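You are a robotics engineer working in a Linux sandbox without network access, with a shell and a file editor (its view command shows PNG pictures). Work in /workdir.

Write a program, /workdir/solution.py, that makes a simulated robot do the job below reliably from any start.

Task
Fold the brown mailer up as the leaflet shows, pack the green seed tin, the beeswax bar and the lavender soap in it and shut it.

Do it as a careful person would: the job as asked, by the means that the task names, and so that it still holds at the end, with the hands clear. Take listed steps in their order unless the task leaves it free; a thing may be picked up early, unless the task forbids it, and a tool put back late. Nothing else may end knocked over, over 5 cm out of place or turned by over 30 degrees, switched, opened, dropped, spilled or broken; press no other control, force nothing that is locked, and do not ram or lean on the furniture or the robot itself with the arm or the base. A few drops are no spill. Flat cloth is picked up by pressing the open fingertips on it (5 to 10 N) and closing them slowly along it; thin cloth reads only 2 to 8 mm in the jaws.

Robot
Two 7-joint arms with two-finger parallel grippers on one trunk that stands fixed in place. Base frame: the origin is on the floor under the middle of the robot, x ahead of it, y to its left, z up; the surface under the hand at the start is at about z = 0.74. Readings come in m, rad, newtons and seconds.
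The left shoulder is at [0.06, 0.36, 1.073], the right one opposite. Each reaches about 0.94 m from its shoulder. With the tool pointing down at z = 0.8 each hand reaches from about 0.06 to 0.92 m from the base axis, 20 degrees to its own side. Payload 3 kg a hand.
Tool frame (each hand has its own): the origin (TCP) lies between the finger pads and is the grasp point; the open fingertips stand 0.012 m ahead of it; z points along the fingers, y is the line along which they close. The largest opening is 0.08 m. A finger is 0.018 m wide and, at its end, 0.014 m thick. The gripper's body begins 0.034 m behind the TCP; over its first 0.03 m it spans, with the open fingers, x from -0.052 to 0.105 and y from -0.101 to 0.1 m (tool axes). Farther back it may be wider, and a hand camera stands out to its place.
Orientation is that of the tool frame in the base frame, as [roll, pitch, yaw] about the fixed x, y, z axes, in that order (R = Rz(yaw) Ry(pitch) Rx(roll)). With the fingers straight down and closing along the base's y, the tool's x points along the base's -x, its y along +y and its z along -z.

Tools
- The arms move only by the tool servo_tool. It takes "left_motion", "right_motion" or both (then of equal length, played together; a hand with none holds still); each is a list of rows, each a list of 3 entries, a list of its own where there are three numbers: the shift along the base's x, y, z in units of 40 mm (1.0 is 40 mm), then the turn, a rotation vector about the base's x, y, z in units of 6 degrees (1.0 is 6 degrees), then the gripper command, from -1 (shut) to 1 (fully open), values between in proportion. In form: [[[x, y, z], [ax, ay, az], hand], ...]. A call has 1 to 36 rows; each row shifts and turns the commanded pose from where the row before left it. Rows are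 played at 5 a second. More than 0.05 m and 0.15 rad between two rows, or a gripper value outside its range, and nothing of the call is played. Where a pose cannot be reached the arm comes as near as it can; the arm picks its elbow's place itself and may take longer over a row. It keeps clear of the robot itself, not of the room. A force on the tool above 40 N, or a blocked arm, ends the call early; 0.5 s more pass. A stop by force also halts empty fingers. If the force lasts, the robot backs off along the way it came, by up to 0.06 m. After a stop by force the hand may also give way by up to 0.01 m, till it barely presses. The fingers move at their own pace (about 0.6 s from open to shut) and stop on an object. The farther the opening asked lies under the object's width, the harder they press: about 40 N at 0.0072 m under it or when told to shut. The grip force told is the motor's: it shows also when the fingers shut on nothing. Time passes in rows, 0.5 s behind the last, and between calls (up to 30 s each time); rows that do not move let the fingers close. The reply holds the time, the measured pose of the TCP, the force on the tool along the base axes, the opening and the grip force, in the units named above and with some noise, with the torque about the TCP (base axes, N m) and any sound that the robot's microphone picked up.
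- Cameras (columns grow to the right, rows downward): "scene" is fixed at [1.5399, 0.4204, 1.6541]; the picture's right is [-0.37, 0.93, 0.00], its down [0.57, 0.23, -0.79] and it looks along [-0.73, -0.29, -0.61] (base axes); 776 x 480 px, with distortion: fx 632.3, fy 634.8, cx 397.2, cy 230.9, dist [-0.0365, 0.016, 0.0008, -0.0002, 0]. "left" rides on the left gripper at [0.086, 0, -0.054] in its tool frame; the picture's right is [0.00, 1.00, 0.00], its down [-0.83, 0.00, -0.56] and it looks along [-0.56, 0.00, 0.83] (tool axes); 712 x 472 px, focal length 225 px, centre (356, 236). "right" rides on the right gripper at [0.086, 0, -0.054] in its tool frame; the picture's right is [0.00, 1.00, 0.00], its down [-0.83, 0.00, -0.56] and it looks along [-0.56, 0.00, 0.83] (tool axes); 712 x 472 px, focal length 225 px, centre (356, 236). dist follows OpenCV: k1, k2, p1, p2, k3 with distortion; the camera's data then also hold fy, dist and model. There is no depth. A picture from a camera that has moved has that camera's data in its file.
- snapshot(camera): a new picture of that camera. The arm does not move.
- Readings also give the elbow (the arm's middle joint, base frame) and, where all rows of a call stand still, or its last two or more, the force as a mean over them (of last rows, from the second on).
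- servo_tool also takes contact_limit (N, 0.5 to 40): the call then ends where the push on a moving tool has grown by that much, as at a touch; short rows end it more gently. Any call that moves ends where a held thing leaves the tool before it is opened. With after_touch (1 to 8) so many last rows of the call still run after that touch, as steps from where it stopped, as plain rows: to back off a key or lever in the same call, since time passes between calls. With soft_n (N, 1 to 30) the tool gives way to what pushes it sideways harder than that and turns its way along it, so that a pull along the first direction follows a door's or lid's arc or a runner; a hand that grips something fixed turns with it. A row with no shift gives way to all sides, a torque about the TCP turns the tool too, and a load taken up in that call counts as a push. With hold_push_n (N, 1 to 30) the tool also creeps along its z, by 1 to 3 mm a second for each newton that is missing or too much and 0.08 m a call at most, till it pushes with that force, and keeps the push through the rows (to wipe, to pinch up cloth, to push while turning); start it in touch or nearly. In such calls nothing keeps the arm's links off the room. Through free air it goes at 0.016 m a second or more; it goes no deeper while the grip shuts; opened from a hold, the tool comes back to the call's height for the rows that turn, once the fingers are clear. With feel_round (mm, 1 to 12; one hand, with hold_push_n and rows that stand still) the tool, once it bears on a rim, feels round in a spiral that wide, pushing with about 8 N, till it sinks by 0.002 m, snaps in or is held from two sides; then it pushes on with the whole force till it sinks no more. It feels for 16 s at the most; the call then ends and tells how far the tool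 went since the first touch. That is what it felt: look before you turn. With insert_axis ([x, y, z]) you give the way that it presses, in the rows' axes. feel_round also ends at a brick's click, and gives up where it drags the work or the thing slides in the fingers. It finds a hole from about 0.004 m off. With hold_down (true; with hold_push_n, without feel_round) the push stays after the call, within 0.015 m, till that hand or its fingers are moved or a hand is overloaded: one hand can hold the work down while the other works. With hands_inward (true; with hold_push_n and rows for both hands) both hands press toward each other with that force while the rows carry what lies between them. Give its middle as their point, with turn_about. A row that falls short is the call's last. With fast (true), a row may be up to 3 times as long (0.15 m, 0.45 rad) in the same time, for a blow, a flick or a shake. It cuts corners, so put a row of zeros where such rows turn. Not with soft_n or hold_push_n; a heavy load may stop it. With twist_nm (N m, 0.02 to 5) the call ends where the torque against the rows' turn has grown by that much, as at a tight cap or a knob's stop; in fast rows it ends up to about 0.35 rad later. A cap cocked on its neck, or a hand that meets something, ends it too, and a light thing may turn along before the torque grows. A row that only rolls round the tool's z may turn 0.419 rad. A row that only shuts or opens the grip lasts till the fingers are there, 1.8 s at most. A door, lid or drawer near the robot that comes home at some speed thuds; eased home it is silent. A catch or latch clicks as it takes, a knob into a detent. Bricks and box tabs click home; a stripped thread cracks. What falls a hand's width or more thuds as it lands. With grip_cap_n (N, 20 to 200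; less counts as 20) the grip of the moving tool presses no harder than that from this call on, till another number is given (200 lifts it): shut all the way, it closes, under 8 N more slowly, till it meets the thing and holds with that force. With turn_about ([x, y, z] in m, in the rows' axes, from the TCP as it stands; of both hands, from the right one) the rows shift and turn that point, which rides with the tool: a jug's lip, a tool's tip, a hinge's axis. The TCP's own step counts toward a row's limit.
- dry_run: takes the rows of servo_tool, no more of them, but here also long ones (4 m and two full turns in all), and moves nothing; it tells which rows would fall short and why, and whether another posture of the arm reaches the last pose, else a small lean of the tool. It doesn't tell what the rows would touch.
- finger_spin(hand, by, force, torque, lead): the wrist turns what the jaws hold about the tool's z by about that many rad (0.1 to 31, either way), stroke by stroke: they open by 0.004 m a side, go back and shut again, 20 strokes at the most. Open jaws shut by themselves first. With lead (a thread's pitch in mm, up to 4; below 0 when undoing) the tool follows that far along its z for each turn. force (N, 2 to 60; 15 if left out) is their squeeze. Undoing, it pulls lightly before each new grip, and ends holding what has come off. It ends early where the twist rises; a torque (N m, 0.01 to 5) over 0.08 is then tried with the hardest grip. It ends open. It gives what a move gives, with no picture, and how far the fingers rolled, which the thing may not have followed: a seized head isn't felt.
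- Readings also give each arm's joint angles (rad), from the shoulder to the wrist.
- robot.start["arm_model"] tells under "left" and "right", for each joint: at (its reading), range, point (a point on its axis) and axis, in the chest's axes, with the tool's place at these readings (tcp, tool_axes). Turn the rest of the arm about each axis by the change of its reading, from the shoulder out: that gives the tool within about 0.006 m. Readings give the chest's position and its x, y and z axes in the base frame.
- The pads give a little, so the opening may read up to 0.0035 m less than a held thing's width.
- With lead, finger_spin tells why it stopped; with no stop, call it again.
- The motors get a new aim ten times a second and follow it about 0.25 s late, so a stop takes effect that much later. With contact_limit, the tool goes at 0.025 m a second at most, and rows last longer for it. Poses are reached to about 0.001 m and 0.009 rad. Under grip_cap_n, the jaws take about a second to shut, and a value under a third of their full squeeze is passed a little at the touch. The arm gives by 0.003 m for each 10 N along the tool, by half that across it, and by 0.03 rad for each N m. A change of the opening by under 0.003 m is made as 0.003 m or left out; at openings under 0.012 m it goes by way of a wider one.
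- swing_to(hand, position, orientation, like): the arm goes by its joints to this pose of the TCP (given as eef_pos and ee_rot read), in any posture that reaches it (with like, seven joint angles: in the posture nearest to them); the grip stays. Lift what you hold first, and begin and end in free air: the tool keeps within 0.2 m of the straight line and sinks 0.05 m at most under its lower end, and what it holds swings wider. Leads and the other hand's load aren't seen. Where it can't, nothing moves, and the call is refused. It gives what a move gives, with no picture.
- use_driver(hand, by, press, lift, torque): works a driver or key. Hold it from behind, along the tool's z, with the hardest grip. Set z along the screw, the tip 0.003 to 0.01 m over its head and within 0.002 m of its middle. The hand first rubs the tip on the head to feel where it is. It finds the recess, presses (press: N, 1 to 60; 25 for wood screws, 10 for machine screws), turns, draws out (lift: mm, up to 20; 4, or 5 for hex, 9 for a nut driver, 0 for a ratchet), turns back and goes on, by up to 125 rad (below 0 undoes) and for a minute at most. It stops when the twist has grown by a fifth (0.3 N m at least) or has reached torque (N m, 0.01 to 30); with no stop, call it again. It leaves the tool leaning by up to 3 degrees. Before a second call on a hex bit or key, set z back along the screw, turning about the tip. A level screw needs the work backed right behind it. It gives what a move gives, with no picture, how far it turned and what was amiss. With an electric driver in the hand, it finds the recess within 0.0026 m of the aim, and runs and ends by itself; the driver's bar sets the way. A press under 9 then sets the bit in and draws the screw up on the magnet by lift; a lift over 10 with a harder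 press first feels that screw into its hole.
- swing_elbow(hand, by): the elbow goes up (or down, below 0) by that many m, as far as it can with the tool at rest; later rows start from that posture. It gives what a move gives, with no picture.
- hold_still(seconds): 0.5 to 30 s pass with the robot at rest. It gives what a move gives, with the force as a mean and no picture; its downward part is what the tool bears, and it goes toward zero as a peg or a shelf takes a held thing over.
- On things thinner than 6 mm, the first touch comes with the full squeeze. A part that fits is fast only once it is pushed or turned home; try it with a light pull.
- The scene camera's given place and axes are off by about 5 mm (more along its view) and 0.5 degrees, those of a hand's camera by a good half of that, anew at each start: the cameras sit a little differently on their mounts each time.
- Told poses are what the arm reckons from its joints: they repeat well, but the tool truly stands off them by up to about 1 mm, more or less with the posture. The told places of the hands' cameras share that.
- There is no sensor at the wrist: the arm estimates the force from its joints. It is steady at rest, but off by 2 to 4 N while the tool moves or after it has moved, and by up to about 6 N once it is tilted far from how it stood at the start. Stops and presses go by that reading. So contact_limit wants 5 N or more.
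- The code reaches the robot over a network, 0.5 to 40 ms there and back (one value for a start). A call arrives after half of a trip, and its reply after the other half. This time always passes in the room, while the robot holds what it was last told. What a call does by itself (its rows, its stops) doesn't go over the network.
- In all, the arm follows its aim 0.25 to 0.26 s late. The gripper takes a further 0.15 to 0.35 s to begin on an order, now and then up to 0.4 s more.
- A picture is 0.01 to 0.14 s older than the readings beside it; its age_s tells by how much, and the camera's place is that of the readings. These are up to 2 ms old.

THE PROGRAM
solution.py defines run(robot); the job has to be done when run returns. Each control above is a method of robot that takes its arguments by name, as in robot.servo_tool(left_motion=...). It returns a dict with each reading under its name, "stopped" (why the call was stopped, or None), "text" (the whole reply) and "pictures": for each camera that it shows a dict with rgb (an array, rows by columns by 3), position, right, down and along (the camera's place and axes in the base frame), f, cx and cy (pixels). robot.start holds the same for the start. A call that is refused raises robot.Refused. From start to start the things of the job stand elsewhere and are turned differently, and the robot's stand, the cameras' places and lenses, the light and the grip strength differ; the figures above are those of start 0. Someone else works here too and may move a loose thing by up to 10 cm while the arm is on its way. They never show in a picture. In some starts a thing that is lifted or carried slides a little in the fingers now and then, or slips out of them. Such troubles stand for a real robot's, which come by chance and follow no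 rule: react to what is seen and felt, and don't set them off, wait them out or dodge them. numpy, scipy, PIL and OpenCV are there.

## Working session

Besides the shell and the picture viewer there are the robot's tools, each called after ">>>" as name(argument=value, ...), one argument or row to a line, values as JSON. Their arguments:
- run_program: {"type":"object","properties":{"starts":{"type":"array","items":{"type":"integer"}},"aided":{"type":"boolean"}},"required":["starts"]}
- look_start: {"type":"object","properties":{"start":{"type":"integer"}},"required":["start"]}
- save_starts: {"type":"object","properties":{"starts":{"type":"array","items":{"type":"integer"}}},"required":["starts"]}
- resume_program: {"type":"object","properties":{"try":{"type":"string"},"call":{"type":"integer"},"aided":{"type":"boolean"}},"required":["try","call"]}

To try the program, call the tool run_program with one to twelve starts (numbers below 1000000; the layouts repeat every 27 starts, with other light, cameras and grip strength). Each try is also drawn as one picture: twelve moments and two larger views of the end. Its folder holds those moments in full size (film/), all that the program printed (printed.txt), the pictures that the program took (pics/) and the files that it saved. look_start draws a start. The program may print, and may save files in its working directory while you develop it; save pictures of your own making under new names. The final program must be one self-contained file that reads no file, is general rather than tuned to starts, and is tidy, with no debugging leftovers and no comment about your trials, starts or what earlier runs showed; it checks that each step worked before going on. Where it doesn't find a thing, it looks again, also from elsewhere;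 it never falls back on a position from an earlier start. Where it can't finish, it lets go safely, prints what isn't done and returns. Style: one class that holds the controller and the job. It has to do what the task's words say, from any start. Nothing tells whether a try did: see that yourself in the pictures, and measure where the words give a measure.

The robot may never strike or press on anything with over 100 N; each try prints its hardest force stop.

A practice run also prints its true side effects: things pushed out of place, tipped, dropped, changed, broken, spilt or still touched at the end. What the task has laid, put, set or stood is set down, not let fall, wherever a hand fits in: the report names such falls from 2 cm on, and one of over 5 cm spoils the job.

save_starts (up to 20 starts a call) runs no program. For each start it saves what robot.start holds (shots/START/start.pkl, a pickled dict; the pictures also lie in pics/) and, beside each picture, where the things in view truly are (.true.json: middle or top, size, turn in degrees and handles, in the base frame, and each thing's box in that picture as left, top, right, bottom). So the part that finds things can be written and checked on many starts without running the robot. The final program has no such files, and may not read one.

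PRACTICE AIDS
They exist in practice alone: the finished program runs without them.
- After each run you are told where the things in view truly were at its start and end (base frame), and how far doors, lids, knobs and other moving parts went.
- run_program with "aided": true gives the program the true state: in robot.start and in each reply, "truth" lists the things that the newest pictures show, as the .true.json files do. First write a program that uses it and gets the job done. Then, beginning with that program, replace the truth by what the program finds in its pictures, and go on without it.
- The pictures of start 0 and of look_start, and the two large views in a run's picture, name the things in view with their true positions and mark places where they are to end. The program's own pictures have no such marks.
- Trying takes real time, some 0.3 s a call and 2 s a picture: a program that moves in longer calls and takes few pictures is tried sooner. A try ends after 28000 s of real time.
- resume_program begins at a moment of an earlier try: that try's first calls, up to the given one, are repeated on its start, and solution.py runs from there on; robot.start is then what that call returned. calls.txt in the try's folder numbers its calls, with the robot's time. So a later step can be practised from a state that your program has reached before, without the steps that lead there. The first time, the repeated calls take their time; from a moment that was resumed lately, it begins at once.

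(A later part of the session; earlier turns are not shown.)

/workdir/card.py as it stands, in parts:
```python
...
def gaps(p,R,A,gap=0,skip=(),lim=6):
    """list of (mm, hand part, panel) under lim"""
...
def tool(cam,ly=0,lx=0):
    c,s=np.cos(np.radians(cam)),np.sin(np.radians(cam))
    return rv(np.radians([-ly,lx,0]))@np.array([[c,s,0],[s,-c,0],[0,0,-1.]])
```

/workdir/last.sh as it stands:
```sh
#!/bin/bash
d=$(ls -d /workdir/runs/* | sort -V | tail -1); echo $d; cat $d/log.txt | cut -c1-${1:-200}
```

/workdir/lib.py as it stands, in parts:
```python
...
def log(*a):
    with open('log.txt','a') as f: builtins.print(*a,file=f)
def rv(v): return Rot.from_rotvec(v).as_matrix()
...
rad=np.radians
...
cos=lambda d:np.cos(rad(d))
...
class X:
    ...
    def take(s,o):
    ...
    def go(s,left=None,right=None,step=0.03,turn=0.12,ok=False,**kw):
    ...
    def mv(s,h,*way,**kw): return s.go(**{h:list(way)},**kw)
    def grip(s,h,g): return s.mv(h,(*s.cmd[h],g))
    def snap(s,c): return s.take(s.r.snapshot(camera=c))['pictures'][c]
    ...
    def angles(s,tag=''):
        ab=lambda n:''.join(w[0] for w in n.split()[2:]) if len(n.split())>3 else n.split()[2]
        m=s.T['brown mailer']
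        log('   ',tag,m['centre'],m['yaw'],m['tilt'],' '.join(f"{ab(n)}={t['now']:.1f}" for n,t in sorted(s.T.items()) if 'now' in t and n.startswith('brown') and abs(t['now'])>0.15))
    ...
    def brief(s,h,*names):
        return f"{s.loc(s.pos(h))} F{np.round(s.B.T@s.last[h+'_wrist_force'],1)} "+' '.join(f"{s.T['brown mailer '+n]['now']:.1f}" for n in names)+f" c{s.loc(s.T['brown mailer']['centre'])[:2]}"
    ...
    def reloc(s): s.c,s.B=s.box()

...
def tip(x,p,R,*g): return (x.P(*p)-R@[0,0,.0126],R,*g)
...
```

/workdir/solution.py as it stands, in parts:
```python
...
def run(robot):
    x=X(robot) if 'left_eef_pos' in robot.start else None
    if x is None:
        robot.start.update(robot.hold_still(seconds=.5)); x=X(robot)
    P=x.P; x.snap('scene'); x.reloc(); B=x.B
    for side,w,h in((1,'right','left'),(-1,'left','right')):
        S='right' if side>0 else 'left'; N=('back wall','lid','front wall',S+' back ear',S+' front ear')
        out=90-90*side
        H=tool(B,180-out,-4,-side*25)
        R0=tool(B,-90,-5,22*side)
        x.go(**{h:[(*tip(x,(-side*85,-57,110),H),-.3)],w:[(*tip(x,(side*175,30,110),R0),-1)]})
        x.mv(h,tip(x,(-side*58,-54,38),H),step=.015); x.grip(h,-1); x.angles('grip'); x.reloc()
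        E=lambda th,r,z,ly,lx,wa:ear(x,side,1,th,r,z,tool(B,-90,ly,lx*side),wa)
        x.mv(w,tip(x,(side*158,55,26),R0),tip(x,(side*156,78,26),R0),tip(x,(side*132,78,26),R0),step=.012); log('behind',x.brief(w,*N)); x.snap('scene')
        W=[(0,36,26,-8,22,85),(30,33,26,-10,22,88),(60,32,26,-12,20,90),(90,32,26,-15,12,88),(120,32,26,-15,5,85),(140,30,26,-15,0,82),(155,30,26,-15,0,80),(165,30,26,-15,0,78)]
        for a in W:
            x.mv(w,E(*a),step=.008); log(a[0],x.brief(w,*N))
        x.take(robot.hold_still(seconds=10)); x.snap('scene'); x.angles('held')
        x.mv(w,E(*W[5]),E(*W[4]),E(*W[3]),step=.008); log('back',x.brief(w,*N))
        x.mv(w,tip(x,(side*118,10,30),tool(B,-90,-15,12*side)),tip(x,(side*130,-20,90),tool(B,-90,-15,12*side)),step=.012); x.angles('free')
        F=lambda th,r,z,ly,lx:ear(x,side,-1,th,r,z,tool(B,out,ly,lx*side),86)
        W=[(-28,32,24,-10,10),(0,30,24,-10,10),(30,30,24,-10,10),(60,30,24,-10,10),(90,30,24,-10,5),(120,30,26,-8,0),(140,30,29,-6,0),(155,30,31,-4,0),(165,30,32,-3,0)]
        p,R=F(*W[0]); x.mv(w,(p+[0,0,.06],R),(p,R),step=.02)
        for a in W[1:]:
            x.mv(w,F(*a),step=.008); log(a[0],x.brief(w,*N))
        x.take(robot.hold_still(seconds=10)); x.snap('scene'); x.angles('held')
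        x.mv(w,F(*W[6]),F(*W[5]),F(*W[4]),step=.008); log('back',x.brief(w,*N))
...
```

```bash
cd /workdir && cat > t.py <<'E'
from card import *
sin=lambda d:np.sin(np.radians(d)); cos=lambda d:np.cos(np.radians(d))
def ear(side,s,th,r,z,R,wa=85):
    up=np.array([0,s*cos(wa),sin(wa)]); inn=np.array([0,-s*sin(wa),cos(wa)]); out=np.array([side,0,0.])
    d=out*cos(th)+inn*sin(th); n=out*sin(th)-inn*cos(th)
    w=12*abs(n@R[:,1])+9.6*abs(n@R[:,0])
    t=np.array([side*90,s*51.5,1.5])+up*z+r*d+n*(1.5+w)
    return t-12.6*R[:,2]
for th,r,z,ly,lx,wa in((-12,46,17,-3,25,76),(0,46,16,-3,25,80),(15,42,14,0,25,85),(30,38,14,3,25,88),(45,34,14,3,25,88),(60,31,14,3,22,88),(90,30,15,0,18,88),(120,30,18,-8,10,85),(150,30,22,-12,3,80),(165,30,25,-12,0,76)):
    R=tool(-90,ly,lx)
    p=ear(1,1,th,r,z,R,wa); A=dict(fw=85,bw=wa,lid=-16,beR=max(th,0),feR=-11)
    print(th,(p+12.6*R[:,2]).round(),gaps(p,R,A,lim=8))
print()
for th,r,z,cam,ly,lx,wa in((-12,46,17,-70,0,25,76),(0,46,16,-70,0,25,80),(15,42,14,-70,0,25,85),(30,38,14,-70,3,25,88),(45,34,14,-70,3,25,88),(60,31,14,-70,3,22,88)):
    R=tool(cam,ly,lx)
    p=ear(1,1,th,r,z,R,wa); A=dict(fw=85,bw=wa,lid=-16,beR=max(th,0),feR=-11)
    print(th,(p+12.6*R[:,2]).round(),gaps(p,R,A,lim=8))
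print()
for th,r,z,cam,ly,lx,wa in((-12,44,17,0,0,35,76),(0,44,17,0,0,35,80),(15,42,17,0,0,35,85),(30,38,17,0,0,35,88),(45,34,17,0,0,35,88),(60,31,17,0,0,35,88),(90,31,17,0,0,35,88)):
    R=tool(cam,ly,lx)
    p=ear(1,1,th,r,z,R,wa); A=dict(fw=85,bw=wa,lid=-16,beR=max(th,0),feR=-11)
    print(th,(p+12.6*R[:,2]).round(),gaps(p,R,A,lim=8))
E
python3 t.py
```

```text
-12 [133.  76.  13.] body/wingR:-13 body/lid:-7 fin/beR:1
0 [136.  66.  15.] body/wingR:-11 fin/beR:-5 body/lid:-4 fin/owR:6
15 [134.  55.  15.] body/wingR:-11 body/lid:-7 fin/beR:0 fin/owR:5 fin/topR:8
30 [131.  46.  16.] body/wingR:-11 body/lid:-7 fin/beR:0 fin/owR:6
45 [125.  39.  16.] body/wingR:-5 body/lid:-1 fin/beR:1 fin/owR:6
60 [119.  33.  16.] body/wingR:0 fin/beR:1 body/lid:3 block/wingR:4 fin/owR:7
90 [103.  22.  18.] block/wingR:-12 fin/beR:0
120 [89. 19. 22.] block/wingR:0 fin/beR:1 block/lid:2
150 [72. 28. 28.] fin/beR:1 block/lid:8 block/wingR:8
165 [64. 38. 31.] fin/beR:1 block/lid:6 block/wingR:7

-12 [132.  77.  13.] body/wingR:-7 fin/beR:0
0 [136.  69.  15.] body/wingR:-3 fin/beR:-3
15 [135.  58.  15.] fin/beR:-1 body/wingR:0 fin/owR:5 fin/topR:7
30 [131.  47.  16.] body/wingR:1 fin/beR:1 fin/owR:5 fin/topR:7
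45 [125.  39.  16.] fin/beR:1 block/wingR:4 fin/owR:6 body/wingR:7
60 [118.  32.  16.] block/wingR:-7 fin/beR:0 fin/owR:6

-12 [130.  77.  13.] block/wingR:-5 fin/beR:-1 hand/table:4
0 [134.  69.  16.] block/wingR:-3 fin/beR:-2 hand/table:7 fin/owR:8
15 [135.  57.  18.] block/wingR:-2 fin/beR:0
30 [131.  47.  19.] block/wingR:-2 fin/beR:1
45 [125.  39.  19.] fin/beR:1 block/wingR:5
60 [118.  32.  19.] fin/beR:1
90 [99. 21. 20.] body/wingR:-1 fin/beR:1 cam/iwR:7 body/feR:8
```

```bash
cd /workdir && python3 - <<'E'
s=open('solution.py').read()
s=s.replace("R0=tool(B,-90,-5,22*side)","R0=tool(B,-90+side*20,-2,25*side)")
s=s.replace("E=lambda th,r,z,ly,lx,wa:ear(x,side,1,th,r,z,tool(B,-90,ly,lx*side),wa)","E=lambda th,r,z,cam,ly,lx,wa:ear(x,side,1,th,r,z,tool(B,-90+side*cam,ly,lx*side),wa)")
s=s.replace("tip(x,(side*158,55,26),R0),tip(x,(side*156,78,26),R0),tip(x,(side*132,78,26),R0)","tip(x,(side*160,60,30),R0),tip(x,(side*158,79,16),R0),tip(x,(side*133,79,15),R0)")
a=s.index("        W=[(0,36"); b=s.index("\n",a)
s=s[:a]+"        W=[(15,42,14,20,0,25,85),(30,38,14,20,3,25,88),(45,34,14,15,3,25,88),(60,31,14,8,2,22,88),(75,30,14,0,-2,20,88),(90,30,15,0,-6,18,88),(120,30,18,0,-10,10,85),(140,30,21,0,-12,5,82),(155,30,23,0,-12,2,80),(165,30,25,0,-12,0,78)]"+s[b:]
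s=s.replace("E(*W[5]),E(*W[4]),E(*W[3])","E(*W[7]),E(*W[6]),E(*W[5])")
open('solution.py','w').write(s)
E
```

```text
(no output)
```

>>> resume_program(
  try="038_start14",
  call=102,
  aided=true,
)

```text
start 14: the program ran to its end; ended at 328 s after 71 calls; force stops 0; side effects: none; picture: runs/040_start14/film.png
truly, at the start (base frame, m): brown mailer middle [0.621, -0.043, 0.742], turned 172.0 degrees; green seed tin middle [0.871, 0.072, 0.748], turned 52.0 degrees; brown mailer inside top [0.621, -0.047, 0.743], turned 172.0 degrees; beeswax bar middle [0.893, -0.077, 0.748], turned 81.0 degrees; lavender soap middle [0.347, -0.061, 0.749], turned -107.0 degrees; mailer leaflet middle [0.632, -0.403, 0.873], turned 174.0 degrees; brown mailer front wall middle [0.633, 0.037, 0.742], turned to 0.0 degrees (shut 90.0, open 0.0); brown mailer right front ear middle [0.522, 0.052, 0.742], turned to -0.0 degrees (shut 90.0, open 0.0); brown mailer tuck flap middle [0.587, -0.275, 0.742], turned to -0.0 degrees (shut 90.0, open 0.0); brown mailer right lid wing middle [0.496, -0.186, 0.742], turned to 0.0 degrees (shut 90.0, open 0.0); brown mailer left front ear middle [0.744, 0.019, 0.742], turned to -0.0 degrees (shut 90.0, open 0.0); brown mailer lid middle [0.598, -0.201, 0.742], turned to 0.0 degrees (shut 90.0, open 0.0); brown mailer right back ear middle [0.499, -0.105, 0.741], turned to 0.0 degrees (shut 90.0, open 0.0); brown mailer back wall middle [0.61, -0.123, 0.741], turned to 0.0 degrees (shut 90.0, open 0.0); brown mailer left lid wing middle [0.7, -0.216, 0.742], turned to 0.0 degrees (shut 90.0, open 0.0); brown mailer right outer wall middle [0.5, -0.025, 0.742], turned to -0.0 degrees (shut 90.0, open 0.0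)
truly, at the end (base frame, m): brown mailer middle [0.601, 0.042, 0.741], turned -89.0 degrees; green seed tin middle [0.879, 0.083, 0.748], turned 35.0 degrees; brown mailer inside top [0.605, 0.042, 0.743], turned -89.0 degrees; beeswax bar middle [0.893, -0.077, 0.748], turned 81.0 degrees; lavender soap middle [0.346, -0.061, 0.749], turned -107.0 degrees; brown mailer right front ear middle [0.569, -0.045, 0.771], turned to 98.0 degrees (shut 90.0, open 0.0); brown mailer left front ear middle [0.568, 0.128, 0.771], turned to 98.9 degrees (shut 90.0, open 0.0); brown mailer left back ear middle [0.642, 0.132, 0.776], turned to 91.8 degrees (shut 90.0, open 0.0); brown mailer left outer wall middle [0.599, 0.165, 0.742], turned to 0.4 degrees (shut 90.0, open 0.0); brown mailer left wall top middle [0.599, 0.197, 0.742], turned to 1.1 degrees (shut 90.0, open 0.0); brown mailer front wall middle [0.546, 0.042, 0.77], turned to 84.6 degrees (shut 90.0, open 0.0); brown mailer right back ear middle [0.643, -0.047, 0.776], turned to 91.9 degrees (shut 90.0, open 0.0); brown mailer left inner wall middle [0.599, 0.228, 0.743], turned to 1.2 degrees (shut 90.0, open 0.0); brown mailer right outer wall middle [0.602, -0.08, 0.742], turned to 0.7 degrees (shut 90.0, open 0.0); brown mailer right wall top middle [0.602, -0.113, 0.742], turned to 0.0 degrees (shut 90.0, open 0.0); brown mailer left lid wing middle [0.706, 0.146, 0.834], turned to 1.2 degrees (shut 90.0, open 0.0)
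truly, parts that move: brown mailer front wall turns from 90 (shut) to 0 (open) degrees: 0 at the start, 0 to 87.6 on the way, 84.6 at the end; brown mailer right front ear turns from 90 (shut) to 0 (open) degrees: -0 at the start, -11.1 to 164.2 on the way, 98 at the end; brown mailer tuck flap turns from 90 (shut) to 0 (open) degrees: -0 at the start, -0.3 to -0 on the way, -0.3 at the end; brown mailer right lid wing turns from 90 (shut) to 0 (open) degrees: 0 at the start, -1.2 to 110.1 on the way, 58.1 at the end; brown mailer left front ear turns from 90 (shut) to 0 (open) degrees: -0 at the start, -11.1 to 165.3 on the way, 98.9 at the end; brown mailer lid turns from 90 (shut) to 0 (open) degrees: 0 at the start, -16.3 to 0 on the way, -15.8 at the end; brown mailer right back ear turns from 90 (shut) to 0 (open) degrees: 0 at the start, -0.9 to 154.4 on the way, 91.9 at the end; brown mailer back wall turns from 90 (shut) to 0 (open) degrees: 0 at the start, 0 to 92.7 on the way, 66.5 at the end
```

```bash
cd /workdir && ./last.sh
```

```text
/workdir/runs/040_start14
    grip [0.6, 0.044, 0.742] -88.0 0 bw=74.5 fw=86.0 lbe=-1.0 lfe=-11.1 low=0.4 lwt=1.2 lid=-16.3 rbe=-0.9 rfe=-11.1 rlw=0.6 row=0.5 tf=-0.3
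behind [138.5  79.2  27.1] F[ 0.6  0.3 -1.4] 72.3 -16.3 85.9 3.8 -11.1 c[0. 0.]
15 [140.   58.4  26.7] F[ 0.7  1.7 -1.3] 84.9 -16.3 86.4 15.9 -11.0 c[ 1. -1.]
30 [136.2  48.7  27.1] F[ 1.3 -0.1 -0.9] 88.0 -16.3 86.9 27.7 -11.0 c[-0. -1.]
45 [131.3  40.6  27.4] F[ 0.1  1.  -1.6] 86.0 -16.3 86.5 44.5 -11.0 c[-0. -1.]
60 [124.2  35.   28.1] F[2.7 1.2 0.6] 84.8 -16.3 86.1 60.8 -11.0 c[0. 0.]
75 [118.1  27.3  28.3] F[ 3.7  2.  -0.1] 88.6 -16.3 86.5 73.6 -11.0 c[-1.  0.]
90 [110.3  22.8  29.9] F[7.2 1.6 0.6] 92.7 -16.3 87.6 81.6 -11.0 c[-4.9  2.2]
120 [91.6 17.1 33.7] F[ 1.1 -2.3  0. ] 80.1 -16.3 85.7 106.8 -11.0 c[-3.9  3.1]
140 [79.1 21.3 38.4] F[ 3.8 -1.1 -0.1] 75.6 -16.3 87.4 127.3 -11.0 c[-2.9  3.1]
155 [68.6 27.5 41.6] F[-1.2 -1.9  1.8] 65.1 -15.7 85.6 146.0 -11.0 c[-1.  1.]
165 [64.3 34.6 42.6] F[-1.  -1.8  1.7] 62.1 -15.7 85.6 154.2 -11.0 c[-1.  0.]
    held [0.6, 0.045, 0.742] -88.0 0 bw=62.1 fw=85.7 lbe=-1.0 lfe=-11.1 low=0.6 lwt=1.2 lid=-15.7 rbe=154.4 rfe=-11.0 rlw=59.7 tf=-0.3
back [107.4  20.8  29.2] F[-0.2 -2.2  0.9] 63.4 -15.7 85.9 93.1 -11.0 c[0. 0.]
    free [0.6, 0.044, 0.742] -88.0 0 bw=63.4 fw=86.0 lbe=-1.0 lfe=-11.1 low=0.6 lwt=1.2 lid=-15.7 rbe=92.0 rfe=-11.0 rlw=59.6 tf=-0.3
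0 [121.8 -68.3  36.1] F[-1.6 -4.5 -0.1] 64.2 -15.7 86.0 92.0 7.2 c[-1.  1.]
30 [126.4 -54.   37.5] F[-3.8 -4.4  1. ] 64.3 -15.7 85.5 92.0 22.5 c[-1.9  2.1]
60 [120.8 -36.1  39. ] F[-2.2 -2.8  0.4] 64.5 -15.7 85.6 92.0 55.5 c[-1.9  2.1]
90 [103.1 -23.8  39.8] F[ 0.1 -1.   0.4] 64.7 -15.7 85.7 92.0 87.2 c[-1.  0.]
120 [ 89.2 -19.4  42.1] F[ 3.  -1.5  2. ] 62.7 -15.7 86.4 92.0 137.4 c[-1.  0.]
140 [ 77.8 -21.6  44.2] F[1.5 0.3 2.2] 62.6 -15.7 86.4 92.0 149.2 c[-0. -1.]
155 [ 69.1 -26.3  45.9] F[1.1 0.7 0.1] 62.6 -15.7 86.5 92.0 155.8 c[-0. -1.]
165 [ 64.8 -30.6  47.2] F[2.3 0.6 0.8] 62.6 -15.7 86.2 92.0 164.2 c[-0. -1.]
    held [0.599, 0.044, 0.742] -89.0 0 bw=62.6 fw=86.2 lbe=-1.0 lfe=-11.1 low=0.6 lwt=1.1 lid=-15.7 rbe=92.0 rfe=164.0 rlw=59.6 row=0.2 tf=-0.3
back [102.4 -24.4  39.1] F[-1.1 -1.2 -1.1] 63.0 -15.7 86.3 92.0 99.1 c[-0. -1.]
    free [0.599, 0.044, 0.742] -88.0 0 bw=63.0 fw=86.2 lbe=-1.0 lfe=-11.1 low=0.6 lwt=1.1 lid=-15.7 rbe=92.0 rfe=98.0 rlw=58.1 row=0.2 tf=-0.3
    let go [0.599, 0.044, 0.741] -88.0 0 bw=63.0 fw=84.5 lbe=-1.0 lfe=-11.1 low=0.6 lwt=1.1 lid=-15.7 rbe=92.0 rfe=98.0 rlw=58.1 row=0.2 tf=-0.3
    grip [0.601, 0.043, 0.742] -89.0 0 bw=63.5 fw=86.1 lbe=-1.0 lfe=-11.1 liw=1.2 llw=0.4 low=0.5 lwt=1.1 lid=-15.7 rbe=91.9 rfe=98.0 rlw=58.1 row=0.2 tf=-0.3
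behind [-141.7   79.1   27.2] F[-7.6  1.6  0.7] 65.1 -15.7 86.6 5.3 -11.1 c[4.  0.9]
15 [-141.8   58.    27. ] F[-3.9  1.1  0.5] 65.1 -15.7 86.5 19.5 -11.0 c[ 2. -0.]
30 [-137.6   48.    27. ] F[-2.8  0.8 -0.3] 65.1 -15.7 86.3 33.9 -11.0 c[ 1. -0.]
45 [-132.    40.9   27.3] F[-2.4  1.2  0.6] 65.1 -15.7 86.3 46.8 -11.0 c[ 1. -0.]
60 [-125.4   33.5   27.7] F[-1.7  1.2 -0.3] 65.1 -15.7 86.4 60.1 -11.0 c[ 1. -0.]
75 [-118.7   26.8   28.1] F[-3.1 -0.  -0.3] 65.1 -15.7 86.2 74.0 -11.0 c[ 1. -0.]
90 [-108.3   21.4   30. ] F[-3.7 -0.2 -0.7] 78.5 -15.7 86.2 89.8 -11.0 c[ 1. -0.]
120 [-92.1  17.5  34.6] F[-3.3 -1.4 -1.2] 78.0 -15.7 86.2 115.5 -11.0 c[ 1. -0.]
140 [-78.9  21.   39. ] F[-3.  -0.9  0.3] 74.0 -15.7 86.0 134.0 -11.0 c[ 1. -0.]
155 [-70.3  27.3  40.6] F[-1.5 -2.8 -1.5] 69.7 -15.8 86.0 146.4 -11.0 c[ 1. -0.]
165 [-65.   34.3  42.3] F[-1.8 -0.8 -1.2] 64.5 -15.8 85.9 154.2 -11.0 c[ 1. -0.]
    held [0.601, 0.042, 0.742] -90.0 0 bw=64.1 fw=86.0 lbe=154.1 lfe=-11.0 liw=1.2 llw=1.2 low=0.5 lwt=1.1 lid=-15.8 rbe=91.9 rfe=98.0 rlw=58.1 row=0.2 tf=-0.3
back [-107.6   20.9   29.8] F[-1.2 -0.4 -1.1] 64.4 -15.8 86.2 92.0 -11.0 c[ 1. -0.]
    free [0.601, 0.042, 0.742] -89.0 0 bw=64.7 fw=86.2 lbe=91.9 lfe=-11.0 liw=1.2 llw=1.2 low=0.5 lwt=1.1 lid=-15.8 rbe=91.9 rfe=98.0 rlw=58.1 row=0.2 tf=-0.3
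0 [-122.7  -68.7   35.9] F[-0.8 -2.9 -1.3] 65.2 -15.8 86.3 91.9 3.8 c[ 1. -0.]
30 [-127.   -54.9   37.1] F[-0.1 -2.7 -0.4] 65.4 -15.8 85.8 91.9 19.2 c[2. 2.]
60 [-121.   -37.2   37.8] F[-2.5 -2.6  1.1] 65.5 -15.8 85.8 91.9 51.9 c[2. 2.]
90 [-103.   -25.2   39.3] F[-1.8  0.1 -0.7] 65.6 -15.8 85.9 91.8 85.9 c[2. 1.]
120 [-96.3 -20.5  39.5] F[-15.   -1.5  -0.2] 65.8 -15.8 86.7 91.8 88.1 c[8.1 2.9]
140 [-77.9 -22.4  45.3] F[-1.8  0.9  0.9] 66.0 -15.8 86.6 91.8 146.9 c[-0. -2.]
155 [-70.4 -27.2  46.4] F[-2.4  1.5 -3.5] 66.0 -15.8 86.4 91.8 157.8 c[ 1. -1.]
165 [-65.5 -31.3  46.8] F[-1.7  1.6  0.5] 66.1 -15.8 86.5 91.8 164.8 c[-0. -1.]
    held [0.6, 0.043, 0.742] -89.0 0 bw=66.1 fw=86.5 lbe=91.8 lfe=165.3 liw=1.2 llw=1.2 low=0.4 lwt=1.1 lid=-15.8 rbe=91.9 rfe=98.0 rlw=58.1 row=0.7 tf=-0.3
back [-102.5  -25.3   39.4] F[ 0.5 -0.8 -0.4] 66.3 -15.8 86.2 91.8 99.9 c[ 1. -0.]
    free [0.601, 0.042, 0.742] -89.0 0 bw=66.4 fw=86.2 lbe=91.8 lfe=98.9 liw=1.2 llw=1.2 low=0.4 lwt=1.1 lid=-15.8 rbe=91.9 rfe=98.0 rlw=58.1 row=0.7 tf=-0.3
    let go [0.601, 0.042, 0.741] -89.0 0 bw=66.5 fw=84.6 lbe=91.8 lfe=98.9 liw=1.2 llw=1.2 low=0.4 lwt=1.1 lid=-15.8 rbe=91.9 rfe=98.0 rlw=58.1 row=0.7 tf=-0.3
```

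```bash
cd /workdir
cat > solution.py <<'E'
import sys,os
sys.path.insert(0,'/workdir')
from lib import *
@guarded
def run(robot):
    x=X(robot)
    P=x.P; x.snap('scene'); x.reloc(); B=x.B
    for side,w,h in((1,'right','left'),(-1,'left','right')):
        S='right' if side>0 else 'left'; N=('back wall','lid','front wall',S+' back ear',S+' front ear',S+' lid wing')
        out=90-90*side
        H=tool(B,180-out,-3,-side*30)
        R0=tool(B,-90+side*20,-2,25*side)
        x.go(**{h:[(*tip(x,(-side*95,-57,100),H),-.3)],w:[(*tip(x,(side*175,30,100),R0),-1)]})
        x.mv(h,tip(x,(-side*58,-54,38),H),step=.015); x.grip(h,-1); x.angles('grip'); x.reloc()
        E=lambda th,r,z,cam,ly,lx,wa:ear(x,side,1,th,r,z,tool(B,-90+side*cam,ly,lx*side),wa)
        x.mv(w,tip(x,(side*160,60,30),R0),tip(x,(side*158,81,16),R0),tip(x,(side*135,81,15),R0),step=.012); log('behind',x.brief(w,*N))
        W=[(15,43,14,20,0,25,85),(30,41,14,15,2,25,88),(45,40,14,5,0,25,88),(60,39,14,0,-8,25,88),(75,38,15,0,-13,23,88),(90,36,16,0,-14,20,88),(120,33,18,0,-14,10,83),(140,31,21,0,-14,5,76),(155,31,23,0,-12,2,70),(165,31,25,0,-10,0,66)]
        for a in W:
            x.mv(w,E(*a),step=.008); log(a[0],x.brief(w,*N))
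        x.take(robot.hold_still(seconds=10)); x.angles('held')
        x.mv(w,E(*W[7]),E(*W[6]),E(*W[5]),step=.008); log('back',x.brief(w,*N))
        F=lambda th,r,z,ly,lx:ear(x,side,-1,th,r,z,tool(B,-90,ly,lx*side),87)
        W=[(-28,38,24,-3,18),(0,36,24,-3,18),(30,35,24,-3,20),(60,34,24,-3,22),(90,34,24,-3,22),(120,33,24,0,16),(140,33,26,0,12),(155,33,28,2,10),(165,33,29,3,8)]
        p,R=F(*W[0]); x.mv(w,tip(x,(side*120,8,25),tool(B,-90,-14,20*side)),tip(x,(side*135,-20,75),R),(p+[0,0,.05],R),(p,R),step=.015); x.angles('free')
        for a in W[1:]:
            x.mv(w,F(*a),step=.008); log(a[0],x.brief(w,*N))
        x.take(robot.hold_still(seconds=10)); x.angles('held')
        x.mv(w,F(*W[6]),F(*W[5]),F(*W[4]),step=.008); log('back',x.brief(w,*N))
        R=x.cmd[w][1]
        x.mv(w,tip(x,(side*120,-22,30),R),tip(x,(side*135,-30,100),R),step=.012); x.angles('free'); x.snap('scene')
        if side>0: x.grip(h,-.3); x.mv(h,tip(x,(-side*95,-57,100),H),step=.015); x.angles('let go'); x.reloc(); B=x.B
E
```

```text
(no output)
```

>>> resume_program(
  try="038_start14",
  call=102,
  aided=true,
)

```text
start 14: the program ran to its end; ended at 324 s after 61 calls; force stops 0; side effects: swap box front is still touched; picture: runs/041_start14/film.png
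truly, at the start (base frame, m): brown mailer middle [0.621, -0.043, 0.742], turned 172.0 degrees; green seed tin middle [0.871, 0.072, 0.748], turned 52.0 degrees; brown mailer inside top [0.621, -0.047, 0.743], turned 172.0 degrees; beeswax bar middle [0.893, -0.077, 0.748], turned 81.0 degrees; lavender soap middle [0.347, -0.061, 0.749], turned -107.0 degrees; mailer leaflet middle [0.632, -0.403, 0.873], turned 174.0 degrees; brown mailer front wall middle [0.633, 0.037, 0.742], turned to 0.0 degrees (shut 90.0, open 0.0); brown mailer right front ear middle [0.522, 0.052, 0.742], turned to -0.0 degrees (shut 90.0, open 0.0); brown mailer tuck flap middle [0.587, -0.275, 0.742], turned to -0.0 degrees (shut 90.0, open 0.0); brown mailer right lid wing middle [0.496, -0.186, 0.742], turned to 0.0 degrees (shut 90.0, open 0.0); brown mailer left front ear middle [0.744, 0.019, 0.742], turned to -0.0 degrees (shut 90.0, open 0.0); brown mailer lid middle [0.598, -0.201, 0.742], turned to 0.0 degrees (shut 90.0, open 0.0); brown mailer right back ear middle [0.499, -0.105, 0.741], turned to 0.0 degrees (shut 90.0, open 0.0); brown mailer back wall middle [0.61, -0.123, 0.741], turned to 0.0 degrees (shut 90.0, open 0.0); brown mailer left lid wing middle [0.7, -0.216, 0.742], turned to 0.0 degrees (shut 90.0, open 0.0); brown mailer right outer wall middle [0.5, -0.025, 0.742], turned to -0.0 degrees (shut 90.0, open 0.0)
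truly, at the end (base frame, m): brown mailer middle [0.599, 0.042, 0.742], turned -90.0 degrees; green seed tin middle [0.879, 0.083, 0.748], turned 35.0 degrees; brown mailer inside top [0.603, 0.042, 0.743], turned -90.0 degrees; beeswax bar middle [0.893, -0.077, 0.748], turned 81.0 degrees; lavender soap middle [0.346, -0.061, 0.749], turned -107.0 degrees; brown mailer right front ear middle [0.568, -0.045, 0.77], turned to 97.3 degrees (shut 90.0, open 0.0); brown mailer front wall middle [0.546, 0.042, 0.77], turned to 87.3 degrees (shut 90.0, open 0.0); brown mailer right outer wall middle [0.599, -0.08, 0.742], turned to 0.4 degrees (shut 90.0, open 0.0); brown mailer left front ear middle [0.569, 0.129, 0.77], turned to 97.6 degrees (shut 90.0, open 0.0); brown mailer right back ear middle [0.642, -0.046, 0.776], turned to 96.0 degrees (shut 90.0, open 0.0); brown mailer left wall top middle [0.599, 0.197, 0.742], turned to 1.1 degrees (shut 90.0, open 0.0); brown mailer left outer wall middle [0.599, 0.165, 0.742], turned to 0.4 degrees (shut 90.0, open 0.0); brown mailer right wall top middle [0.599, -0.113, 0.742], turned to 0.0 degrees (shut 90.0, open 0.0); brown mailer left back ear middle [0.642, 0.129, 0.776], turned to 96.5 degrees (shut 90.0, open 0.0); brown mailer left inner wall middle [0.6, 0.228, 0.743], turned to 1.2 degrees (shut 90.0, open 0.0); brown mailer back wall middle [0.663, 0.042, 0.768], turned to 65.3 degrees (shut 90.0, open 0.0)
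truly, parts that move: brown mailer front wall turns from 90 (shut) to 0 (open) degrees: 0 at the start, 0 to 88.3 on the way, 87.3 at the end; brown mailer right front ear turns from 90 (shut) to 0 (open) degrees: -0 at the start, -11.1 to 164.5 on the way, 97.3 at the end; brown mailer tuck flap turns from 90 (shut) to 0 (open) degrees: -0 at the start, -0.3 to -0 on the way, -0.3 at the end; brown mailer right lid wing turns from 90 (shut) to 0 (open) degrees: 0 at the start, -0.3 to 0.6 on the way, -0.3 at the end; brown mailer left front ear turns from 90 (shut) to 0 (open) degrees: -0 at the start, -11.1 to 163.9 on the way, 97.6 at the end; brown mailer lid turns from 90 (shut) to 0 (open) degrees: 0 at the start, -16.3 to 0 on the way, -16.3 at the end; brown mailer right back ear turns from 90 (shut) to 0 (open) degrees: 0 at the start, -0.9 to 160.9 on the way, 96 at the end; brown mailer back wall turns from 90 (shut) to 0 (open) degrees: 0 at the start, 0 to 87.3 on the way, 65.3 at the end
```

```bash
cd /workdir && ./last.sh; tail -2 runs/041*/calls.txt
```

```text
/workdir/runs/041_start14
    grip [0.599, 0.043, 0.742] -89.0 0 bw=74.2 fw=87.2 lbe=-1.0 lfe=-11.1 low=0.4 lwt=1.2 lid=-16.3 rbe=-0.9 rfe=-11.1 rlw=0.6 row=0.5 tf=-0.3
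behind [140.5  81.1  26.1] F[-0.6  0.2  0.4] 72.3 -16.3 87.1 1.4 -11.1 -0.1 c[0. 0.]
15 [141.5  57.8  26.8] F[-2.1  0.8 -2.1] 72.3 -16.3 87.7 15.2 -11.1 -0.3 c[-0. -1.]
30 [139.3  46.8  26.9] F[ 1.  -0.  -2.6] 72.3 -16.3 88.1 26.8 -11.1 -0.3 c[-0. -2.]
45 [135.8  36.   27.6] F[ 1.1  2.  -0.7] 72.3 -16.3 88.3 42.0 -11.1 -0.3 c[-0. -2.]
60 [129.3  25.3  28. ] F[ 0.9  2.2 -2.1] 72.3 -16.3 87.9 59.1 -11.1 -0.3 c[-0. -2.]
75 [120.2  17.2  28.9] F[ 0.3  1.8 -0.9] 72.3 -16.3 87.7 75.4 -11.1 -0.3 c[-1. -2.]
90 [108.2  13.4  30.1] F[ 2.2 -0.4  1.4] 87.3 -16.3 87.4 91.1 -11.1 -0.3 c[-1. -1.]
120 [90.  14.9 35.7] F[-0.9 -0.9 -1. ] 83.2 -16.3 87.1 118.7 -11.1 -0.3 c[-1.  0.]
140 [77.6 23.5 41.7] F[ 1.2 -1.9 -0.3] 73.9 -16.3 86.9 136.9 -11.1 -0.3 c[-1.  0.]
155 [69.  33.2 44.3] F[-0.2 -0.2 -0.3] 67.6 -16.3 86.8 150.6 -11.1 -0.3 c[-1.  0.]
165 [63.6 41.5 44.5] F[-0.5 -2.5  1.5] 64.6 -16.3 86.7 160.6 -11.1 -0.3 c[-1.  0.]
    held [0.599, 0.044, 0.742] -88.0 0 bw=64.2 fw=86.8 lbe=-1.0 lfe=-11.1 low=0.4 lwt=1.2 lid=-16.3 rbe=160.9 rfe=-11.1 rlw=-0.3 row=0.5 tf=-0.3
back [107.9  13.2  30.6] F[-1.6 -1.9  2.4] 64.4 -16.3 87.1 96.2 -11.1 -0.3 c[-1.  0.]
    free [0.598, 0.044, 0.742] -89.0 0 bw=64.8 fw=87.0 lbe=-1.0 lfe=-11.1 low=0.4 lwt=1.2 lid=-16.3 rbe=96.1 rfe=-11.1 rlw=-0.3 row=0.5 tf=-0.3
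0 [129.8 -63.8  36.8] F[-0.6 -3.  -1.4] 64.9 -16.3 87.0 96.1 -2.7 -0.3 c[-1.  0.]
30 [131.7 -49.7  37.3] F[-1.3 -3.4 -0.8] 65.0 -16.3 86.5 96.1 17.3 -0.3 c[-2.  2.]
60 [126.2 -31.4  38.4] F[-0.4 -2.2 -2.1] 65.2 -16.3 86.5 96.1 53.8 -0.3 c[-2.  2.]
90 [107.7 -18.9  38.7] F[ 0.7 -5.5 -0.4] 65.3 -16.3 86.7 96.1 90.8 -0.3 c[-2.  1.]
120 [ 91.2 -15.6  39.5] F[-0.1 -1.4  1.5] 65.4 -16.3 86.9 96.1 121.4 -0.3 c[-1.  0.]
140 [ 78.2 -19.3  40.1] F[-1.2 -0.3  2.3] 65.5 -16.3 87.4 96.1 140.7 -0.3 c[-1. -1.]
155 [ 68.7 -24.9  43.3] F[ 0.9 -0.7 -0.7] 65.6 -16.3 87.0 96.1 155.2 -0.3 c[-1. -1.]
165 [ 63.4 -30.2  44.2] F[0.9 0.5 0.6] 65.6 -16.3 87.0 96.1 164.5 -0.3 c[-0. -1.]
    held [0.598, 0.044, 0.742] -89.0 0 bw=65.7 fw=87.2 lbe=-1.0 lfe=-11.1 low=0.4 lwt=1.1 lid=-16.3 rbe=96.1 rfe=163.6 rlw=-0.3 row=0.5 tf=-0.3
back [107.4 -19.   39.2] F[-1.1 -3.5  2.4] 65.9 -16.3 87.1 96.1 97.6 -0.3 c[-1. -1.]
    free [0.598, 0.044, 0.742] -89.0 0 bw=66.0 fw=87.0 lbe=-1.0 lfe=-11.1 low=0.4 lwt=1.1 lid=-16.3 rbe=96.1 rfe=97.3 rlw=-0.3 row=0.5 tf=-0.3
    let go [0.598, 0.044, 0.741] -89.0 0 bw=66.1 fw=84.5 lbe=-1.0 lfe=-11.1 low=0.4 lwt=1.1 lid=-16.3 rbe=96.1 rfe=97.3 rlw=-0.3 row=0.5 tf=-0.3
    grip [0.599, 0.042, 0.742] -90.0 0 bw=66.2 fw=87.1 lbe=-1.0 lfe=-11.1 liw=1.2 llw=0.4 low=0.4 lwt=1.1 lid=-16.3 rbe=96.0 rfe=97.3 rlw=-0.3 row=0.4 tf=-0.3
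behind [-142.6   81.8   26.3] F[-7.5  0.9  2.9] 67.0 -16.3 87.5 1.6 -11.1 0.4 c[3. 1.]
15 [-142.    58.    26.2] F[-5.   0.3  1.9] 67.0 -16.3 87.6 19.2 -11.1 0.4 c[2. 1.]
30 [-139.3   46.2   26. ] F[-0.9  0.8  0.1] 67.0 -16.3 87.5 34.0 -11.1 0.4 c[ 1. -0.]
45 [-134.9   35.6   26.5] F[-4.9  0.8 -0.8] 67.0 -16.3 87.5 48.1 -11.1 0.4 c[0. 0.]
60 [-129.1   24.9   26.6] F[-1.1  2.3 -0.2] 67.0 -16.3 87.6 61.5 -11.1 0.4 c[0. 0.]
75 [-119.3   16.8   28.1] F[-0.5  2.9  0.7] 67.0 -16.3 87.7 77.3 -11.1 0.4 c[-0. -1.]
90 [-107.9   13.6   29.7] F[-3.6 -1.1  0.6] 81.5 -16.3 87.6 91.8 -11.1 0.4 c[0. 0.]
120 [-89.   15.   35.3] F[-2.7 -2.2 -0.3] 77.9 -16.3 87.2 119.6 -11.0 0.4 c[ 1. -0.]
140 [-76.9  23.3  41.1] F[-2.9 -0.9 -0.5] 70.2 -16.3 87.1 137.3 -11.0 0.4 c[0. 0.]
155 [-67.8  32.4  43.2] F[-1.5 -2.3 -1.2] 66.7 -16.3 87.0 151.4 -11.0 0.4 c[0. 1.]
165 [-62.4  41.5  44.1] F[-1.2 -1.1 -0.3] 62.7 -16.3 87.0 161.4 -11.0 0.4 c[0. 1.]
    held [0.6, 0.042, 0.742] -90.0 0 bw=62.6 fw=87.0 lbe=161.6 lfe=-11.0 liw=1.2 llw=0.4 low=0.4 lwt=1.1 lid=-16.3 rbe=96.0 rfe=97.3 rlw=-0.3 row=0.4 tf=-0.3
back [-107.2   13.8   29.4] F[-0.4 -0.6 -1.1] 62.6 -16.3 87.3 96.7 -11.0 0.4 c[0. 0.]
    free [0.599, 0.042, 0.742] -90.0 0 bw=64.1 fw=87.3 lbe=96.5 lfe=-11.0 liw=1.2 llw=0.4 low=0.4 lwt=1.1 lid=-16.3 rbe=96.0 rfe=97.3 rlw=-0.3 row=0.4 tf=-0.3
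0 [-129.3  -64.7   35.6] F[-0.6 -1.9  0.8] 64.2 -16.3 87.3 96.5 -2.7 0.4 c[0. 0.]
30 [-131.9  -49.5   35.3] F[ 0.2 -2.  -0.2] 64.3 -16.3 86.7 96.5 18.0 0.4 c[1. 3.]
60 [-125.2  -31.2   36.9] F[-1.1 -2.1  0.1] 64.5 -16.3 86.8 96.5 55.7 0.4 c[2. 3.]
90 [-107.7  -19.7   37.7] F[-3.  -1.1  0.6] 64.6 -16.3 86.8 96.5 92.1 0.4 c[1. 2.]
120 [-91.5 -15.   38.4] F[-3.1 -0.8  0.2] 64.7 -16.3 87.2 96.5 121.2 0.4 c[1. 1.]
140 [-78.2 -19.   40.6] F[-4.   1.5  0.4] 64.8 -16.3 87.1 96.5 140.5 0.4 c[0. 0.]
155 [-68.8 -24.4  42.2] F[-2.   0.4 -1.1] 64.9 -16.3 87.2 96.5 154.5 0.4 c[0. 0.]
165 [-63.5 -30.1  42.9] F[-0.9  1.6  0.2] 64.9 -16.3 87.3 96.5 163.9 0.4 c[0. 0.]
    held [0.599, 0.042, 0.742] -90.0 0 bw=64.9 fw=87.4 lbe=96.5 lfe=163.7 liw=1.2 llw=0.4 low=0.4 lwt=1.1 lid=-16.3 rbe=96.0 rfe=97.3 rlw=-0.3 row=0.4 tf=-0.3
back [-107.   -19.2   37.9] F[ 0.   1.1 -0.7] 65.1 -16.3 87.4 96.5 97.9 0.4 c[0. 0.]
    free [0.599, 0.042, 0.742] -90.0 0 bw=65.3 fw=87.3 lbe=96.5 lfe=97.6 liw=1.2 llw=0.4 low=0.4 lwt=1.1 lid=-16.3 rbe=96.0 rfe=97.3 rlw=-0.3 row=0.4 tf=-0.3
162 323.6 s servo_tool
163 323.7 s snapshot
```

```bash
cd /workdir && cp solution.py exp_ears.py
cat >> lib.py <<'E'

def chain(al,be,d):
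    e=al+be; u=lambda a:np.array([cos(a),sin(a)])
    return np.array([93.3,1.5])+58*u(al)+6.9*u(al+be/2)+d*u(e)+1.5*u(e-90)
def tilt(x,side,t,pose):
    Q=x.B@rv([0,-side*rad(t),0])@x.B.T; o=x.P(-side*93,0,0)
    return (o+Q@(pose[0]-o),Q@pose[1],*pose[2:])
def flap(x,side,al,be,d,lam,m=0,t=0,y=0,g=0,out=0):
    c=chain(al,be,d); c=np.array([[cos(t),-sin(t)],[sin(t),cos(t)]])@(c+[93,0])-[93,0]
    c=c+m*np.array([-sin(lam),-cos(lam)])-(12+g/2)*np.array([-cos(lam),sin(lam)])
    return tip(x,(side*(c[0]+out),y,c[1]),tool(x.B,-90,0,side*lam),g/40-1)
def straddle(x,side,u,z,g,lam,cmdg=None):
    return tip(x,(side*(u-g/2*cos(lam)),0,z+g/2*sin(lam)),tool(x.B,-90,0,side*lam),(g if cmdg is None else cmdg)/40-1)
E
cat > solution.py <<'E'
import sys,os
sys.path.insert(0,'/workdir')
from lib import *
@guarded
def run(robot):
    x=X(robot)
    P=x.P; x.snap('scene'); x.reloc(); B=x.B; x.g['left']=-1
    for side,w,h in((-1,'left','right'),(1,'right','left')):
        S='right' if side>0 else 'left'; N=(S+' outer wall',S+' wall top',S+' inner wall','back wall','front wall',S+' back ear',S+' front ear')
        out=90-90*side
        if side>0:
            H=tool(B,180-out,-3,-side*30)
            x.go(**{h:[(*tip(x,(-side*95,-57,100),H),-.3)],w:[(*tip(x,(side*175,-22,110),tool(B,-90)),-1)]})
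            x.mv(h,tip(x,(-side*58,-54,38),H),step=.015); x.grip(h,-1); x.angles('grip')
            p,R=x.cmd[h]; x.mv(h,(p+[0,.03,0],R),step=.01); x.snap('scene'); x.reloc(); B=x.B
        G=x.cmd[h]; F=lambda *a,**k:flap(x,side,*a,**k)
        a=F(0,0,56.4,25,10,10,-22,out=15)
        x.go(**{w:[(a[0]+[0,0,.07],a[1],-1)]}); x.go(**{w:[a],h:[tilt(x,side,10,G)]},step=.012,turn=.04); x.angles('tilted'); x.snap('scene')
        x.mv(w,F(0,0,56.4,25,10,10,-22),step=.005); log('at',x.brief(w,*N))
        for al,be,t in((10,2,7),(20,8,3),(30,15,0),(42,24,0)):
            x.go(**{w:[F(al,be,56.4,25,11,t,-22)],h:[tilt(x,side,t,G)]},step=.007,turn=.02); log(al,be,x.brief(w,*N))
        W=((52,33,22,-18),(62,42,18,-12),(75,52,12,-6),(88,65,6,0),(92,80,3,0))
        for al,be,lam,y in W:
            x.mv(w,F(al,be,44,lam,y=y),step=.008); log(al,be,x.brief(w,*N))
        x.take(robot.hold_still(seconds=5)); x.snap('scene')
        x.mv(w,F(75,62,44,10),F(60,52,44,12),F(45,45,44,12),F(45,45,44,12,out=25),step=.012); x.angles('released')
        x.mv(w,F(45,45,44,12,out=25,g=54),step=.012); x.grip(w,x.g[w])
        for al,be in((50,50),(62,55),(78,65),(88,78)):
            x.mv(w,F(al,be,46,12,g=54),step=.008); log(al,be,x.brief(w,*N))
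        for u,z,g,lam in((103,50,54,12),(96.5,48,54,12),(96.5,38,52,6),(96.5,30,42,0),(96.5,24,30,0),(96,22,20,0)):
            g0=(x.g[w]+1)*40
            x.mv(w,straddle(x,side,u,z,g,lam,g0),step=.004)
            if g<g0-1: x.grip(w,g/40-1)
            log(u,z,g,x.brief(w,*N),x.last[w+'_finger_gap'])
        x.snap('scene'); x.snap(w)
        x.mv(w,straddle(x,side,95,22,10,0,20),step=.004); x.mv(w,(*x.cmd[w],-1),grip_cap_n=20); x.take(robot.hold_still(seconds=2)); log('pinch',x.brief(w,*N),x.last[w+'_finger_gap'],x.last[w+'_grip_force'])
        x.mv(w,(*x.cmd[w],-.3),grip_cap_n=200); log('open',x.brief(w,*N)); p,R=x.cmd[w]; x.mv(w,(p+[0,0,.07],R),step=.012); x.angles('free'); x.snap('scene'); x.snap(w)
        if side<0: x.grip(h,-.3); x.mv(h,tip(x,(-side*95,-57,100),x.cmd[h][1]),step=.015); x.angles('let go'); x.reloc(); B=x.B
E
```

```text
(no output)
```

>>> resume_program(
  try="041_start14",
  call=162,
  aided=true,
)

```text
start 14: the program ran to its end; ended at 367 s after 32 calls; force stops 0; side effects: swap box front is still touched; swap box left inner is still touched; picture: runs/042_start14/film.png
truly, at the start (base frame, m): brown mailer middle [0.621, -0.043, 0.742], turned 172.0 degrees; green seed tin middle [0.871, 0.072, 0.748], turned 52.0 degrees; brown mailer inside top [0.621, -0.047, 0.743], turned 172.0 degrees; beeswax bar middle [0.893, -0.077, 0.748], turned 81.0 degrees; lavender soap middle [0.347, -0.061, 0.749], turned -107.0 degrees; mailer leaflet middle [0.632, -0.403, 0.873], turned 174.0 degrees; brown mailer front wall middle [0.633, 0.037, 0.742], turned to 0.0 degrees (shut 90.0, open 0.0); brown mailer right front ear middle [0.522, 0.052, 0.742], turned to -0.0 degrees (shut 90.0, open 0.0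); brown mailer tuck flap middle [0.587, -0.275, 0.742], turned to -0.0 degrees (shut 90.0, open 0.0); brown mailer right lid wing middle [0.496, -0.186, 0.742], turned to 0.0 degrees (shut 90.0, open 0.0); brown mailer left front ear middle [0.744, 0.019, 0.742], turned to -0.0 degrees (shut 90.0, open 0.0); brown mailer lid middle [0.598, -0.201, 0.742], turned to 0.0 degrees (shut 90.0, open 0.0); brown mailer right back ear middle [0.499, -0.105, 0.741], turned to 0.0 degrees (shut 90.0, open 0.0); brown mailer back wall middle [0.61, -0.123, 0.741], turned to 0.0 degrees (shut 90.0, open 0.0); brown mailer left lid wing middle [0.7, -0.216, 0.742], turned to 0.0 degrees (shut 90.0, open 0.0); brown mailer right outer wall middle [0.5, -0.025, 0.742], turned to -0.0 degrees (shut 90.0, open 0.0)
truly, at the end (base frame, m): brown mailer middle [0.599, 0.044, 0.742], turned -90.0 degrees; green seed tin middle [0.879, 0.083, 0.748], turned 35.0 degrees; brown mailer inside top [0.603, 0.044, 0.743], turned -90.0 degrees; beeswax bar middle [0.893, -0.077, 0.748], turned 81.0 degrees; lavender soap middle [0.346, -0.061, 0.749], turned -107.0 degrees; brown mailer left inner wall middle [0.599, 0.119, 0.779], turned to 94.9 degrees (shut 90.0, open 0.0); brown mailer left outer wall middle [0.599, 0.138, 0.771], turned to 88.4 degrees (shut 90.0, open 0.0); brown mailer left wall top middle [0.599, 0.136, 0.801], turned to 57.5 degrees (shut 90.0, open 0.0); brown mailer left front ear middle [0.569, 0.133, 0.77], turned to 92.2 degrees (shut 90.0, open 0.0); brown mailer right front ear middle [0.569, -0.043, 0.77], turned to 97.2 degrees (shut 90.0, open 0.0); brown mailer left back ear middle [0.641, 0.134, 0.776], turned to 88.7 degrees (shut 90.0, open 0.0);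 brown mailer front wall middle [0.546, 0.044, 0.77], turned to 87.4 degrees (shut 90.0, open 0.0); brown mailer right outer wall middle [0.599, -0.079, 0.742], turned to 0.8 degrees (shut 90.0, open 0.0); brown mailer right back ear middle [0.642, -0.044, 0.776], turned to 96.0 degrees (shut 90.0, open 0.0); brown mailer back wall middle [0.663, 0.044, 0.768], turned to 65.7 degrees (shut 90.0, open 0.0); brown mailer right wall top middle [0.599, -0.111, 0.742], turned to 0.8 degrees (shut 90.0, open 0.0)
truly, parts that move: brown mailer front wall turns from 90 (shut) to 0 (open) degrees: 0 at the start, 0 to 88.3 on the way, 87.4 at the end; brown mailer right front ear turns from 90 (shut) to 0 (open) degrees: -0 at the start, -11.1 to 164.5 on the way, 97.2 at the end; brown mailer tuck flap turns from 90 (shut) to 0 (open) degrees: -0 at the start, -0.3 to -0 on the way, -0.3 at the end; brown mailer right lid wing turns from 90 (shut) to 0 (open) degrees: 0 at the start, -0.3 to 0.6 on the way, -0.3 at the end; brown mailer left front ear turns from 90 (shut) to 0 (open) degrees: -0 at the start, -11.1 to 163.9 on the way, 92.2 at the end; brown mailer lid turns from 90 (shut) to 0 (open) degrees: 0 at the start, -16.3 to 0 on the way, -16.3 at the end; brown mailer right back ear turns from 90 (shut) to 0 (open) degrees: 0 at the start, -0.9 to 160.9 on the way, 96 at the end; brown mailer back wall turns from 90 (shut) to 0 (open) degrees: 0 at the start, 0 to 87.3 on the way, 65.7 at the end
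```

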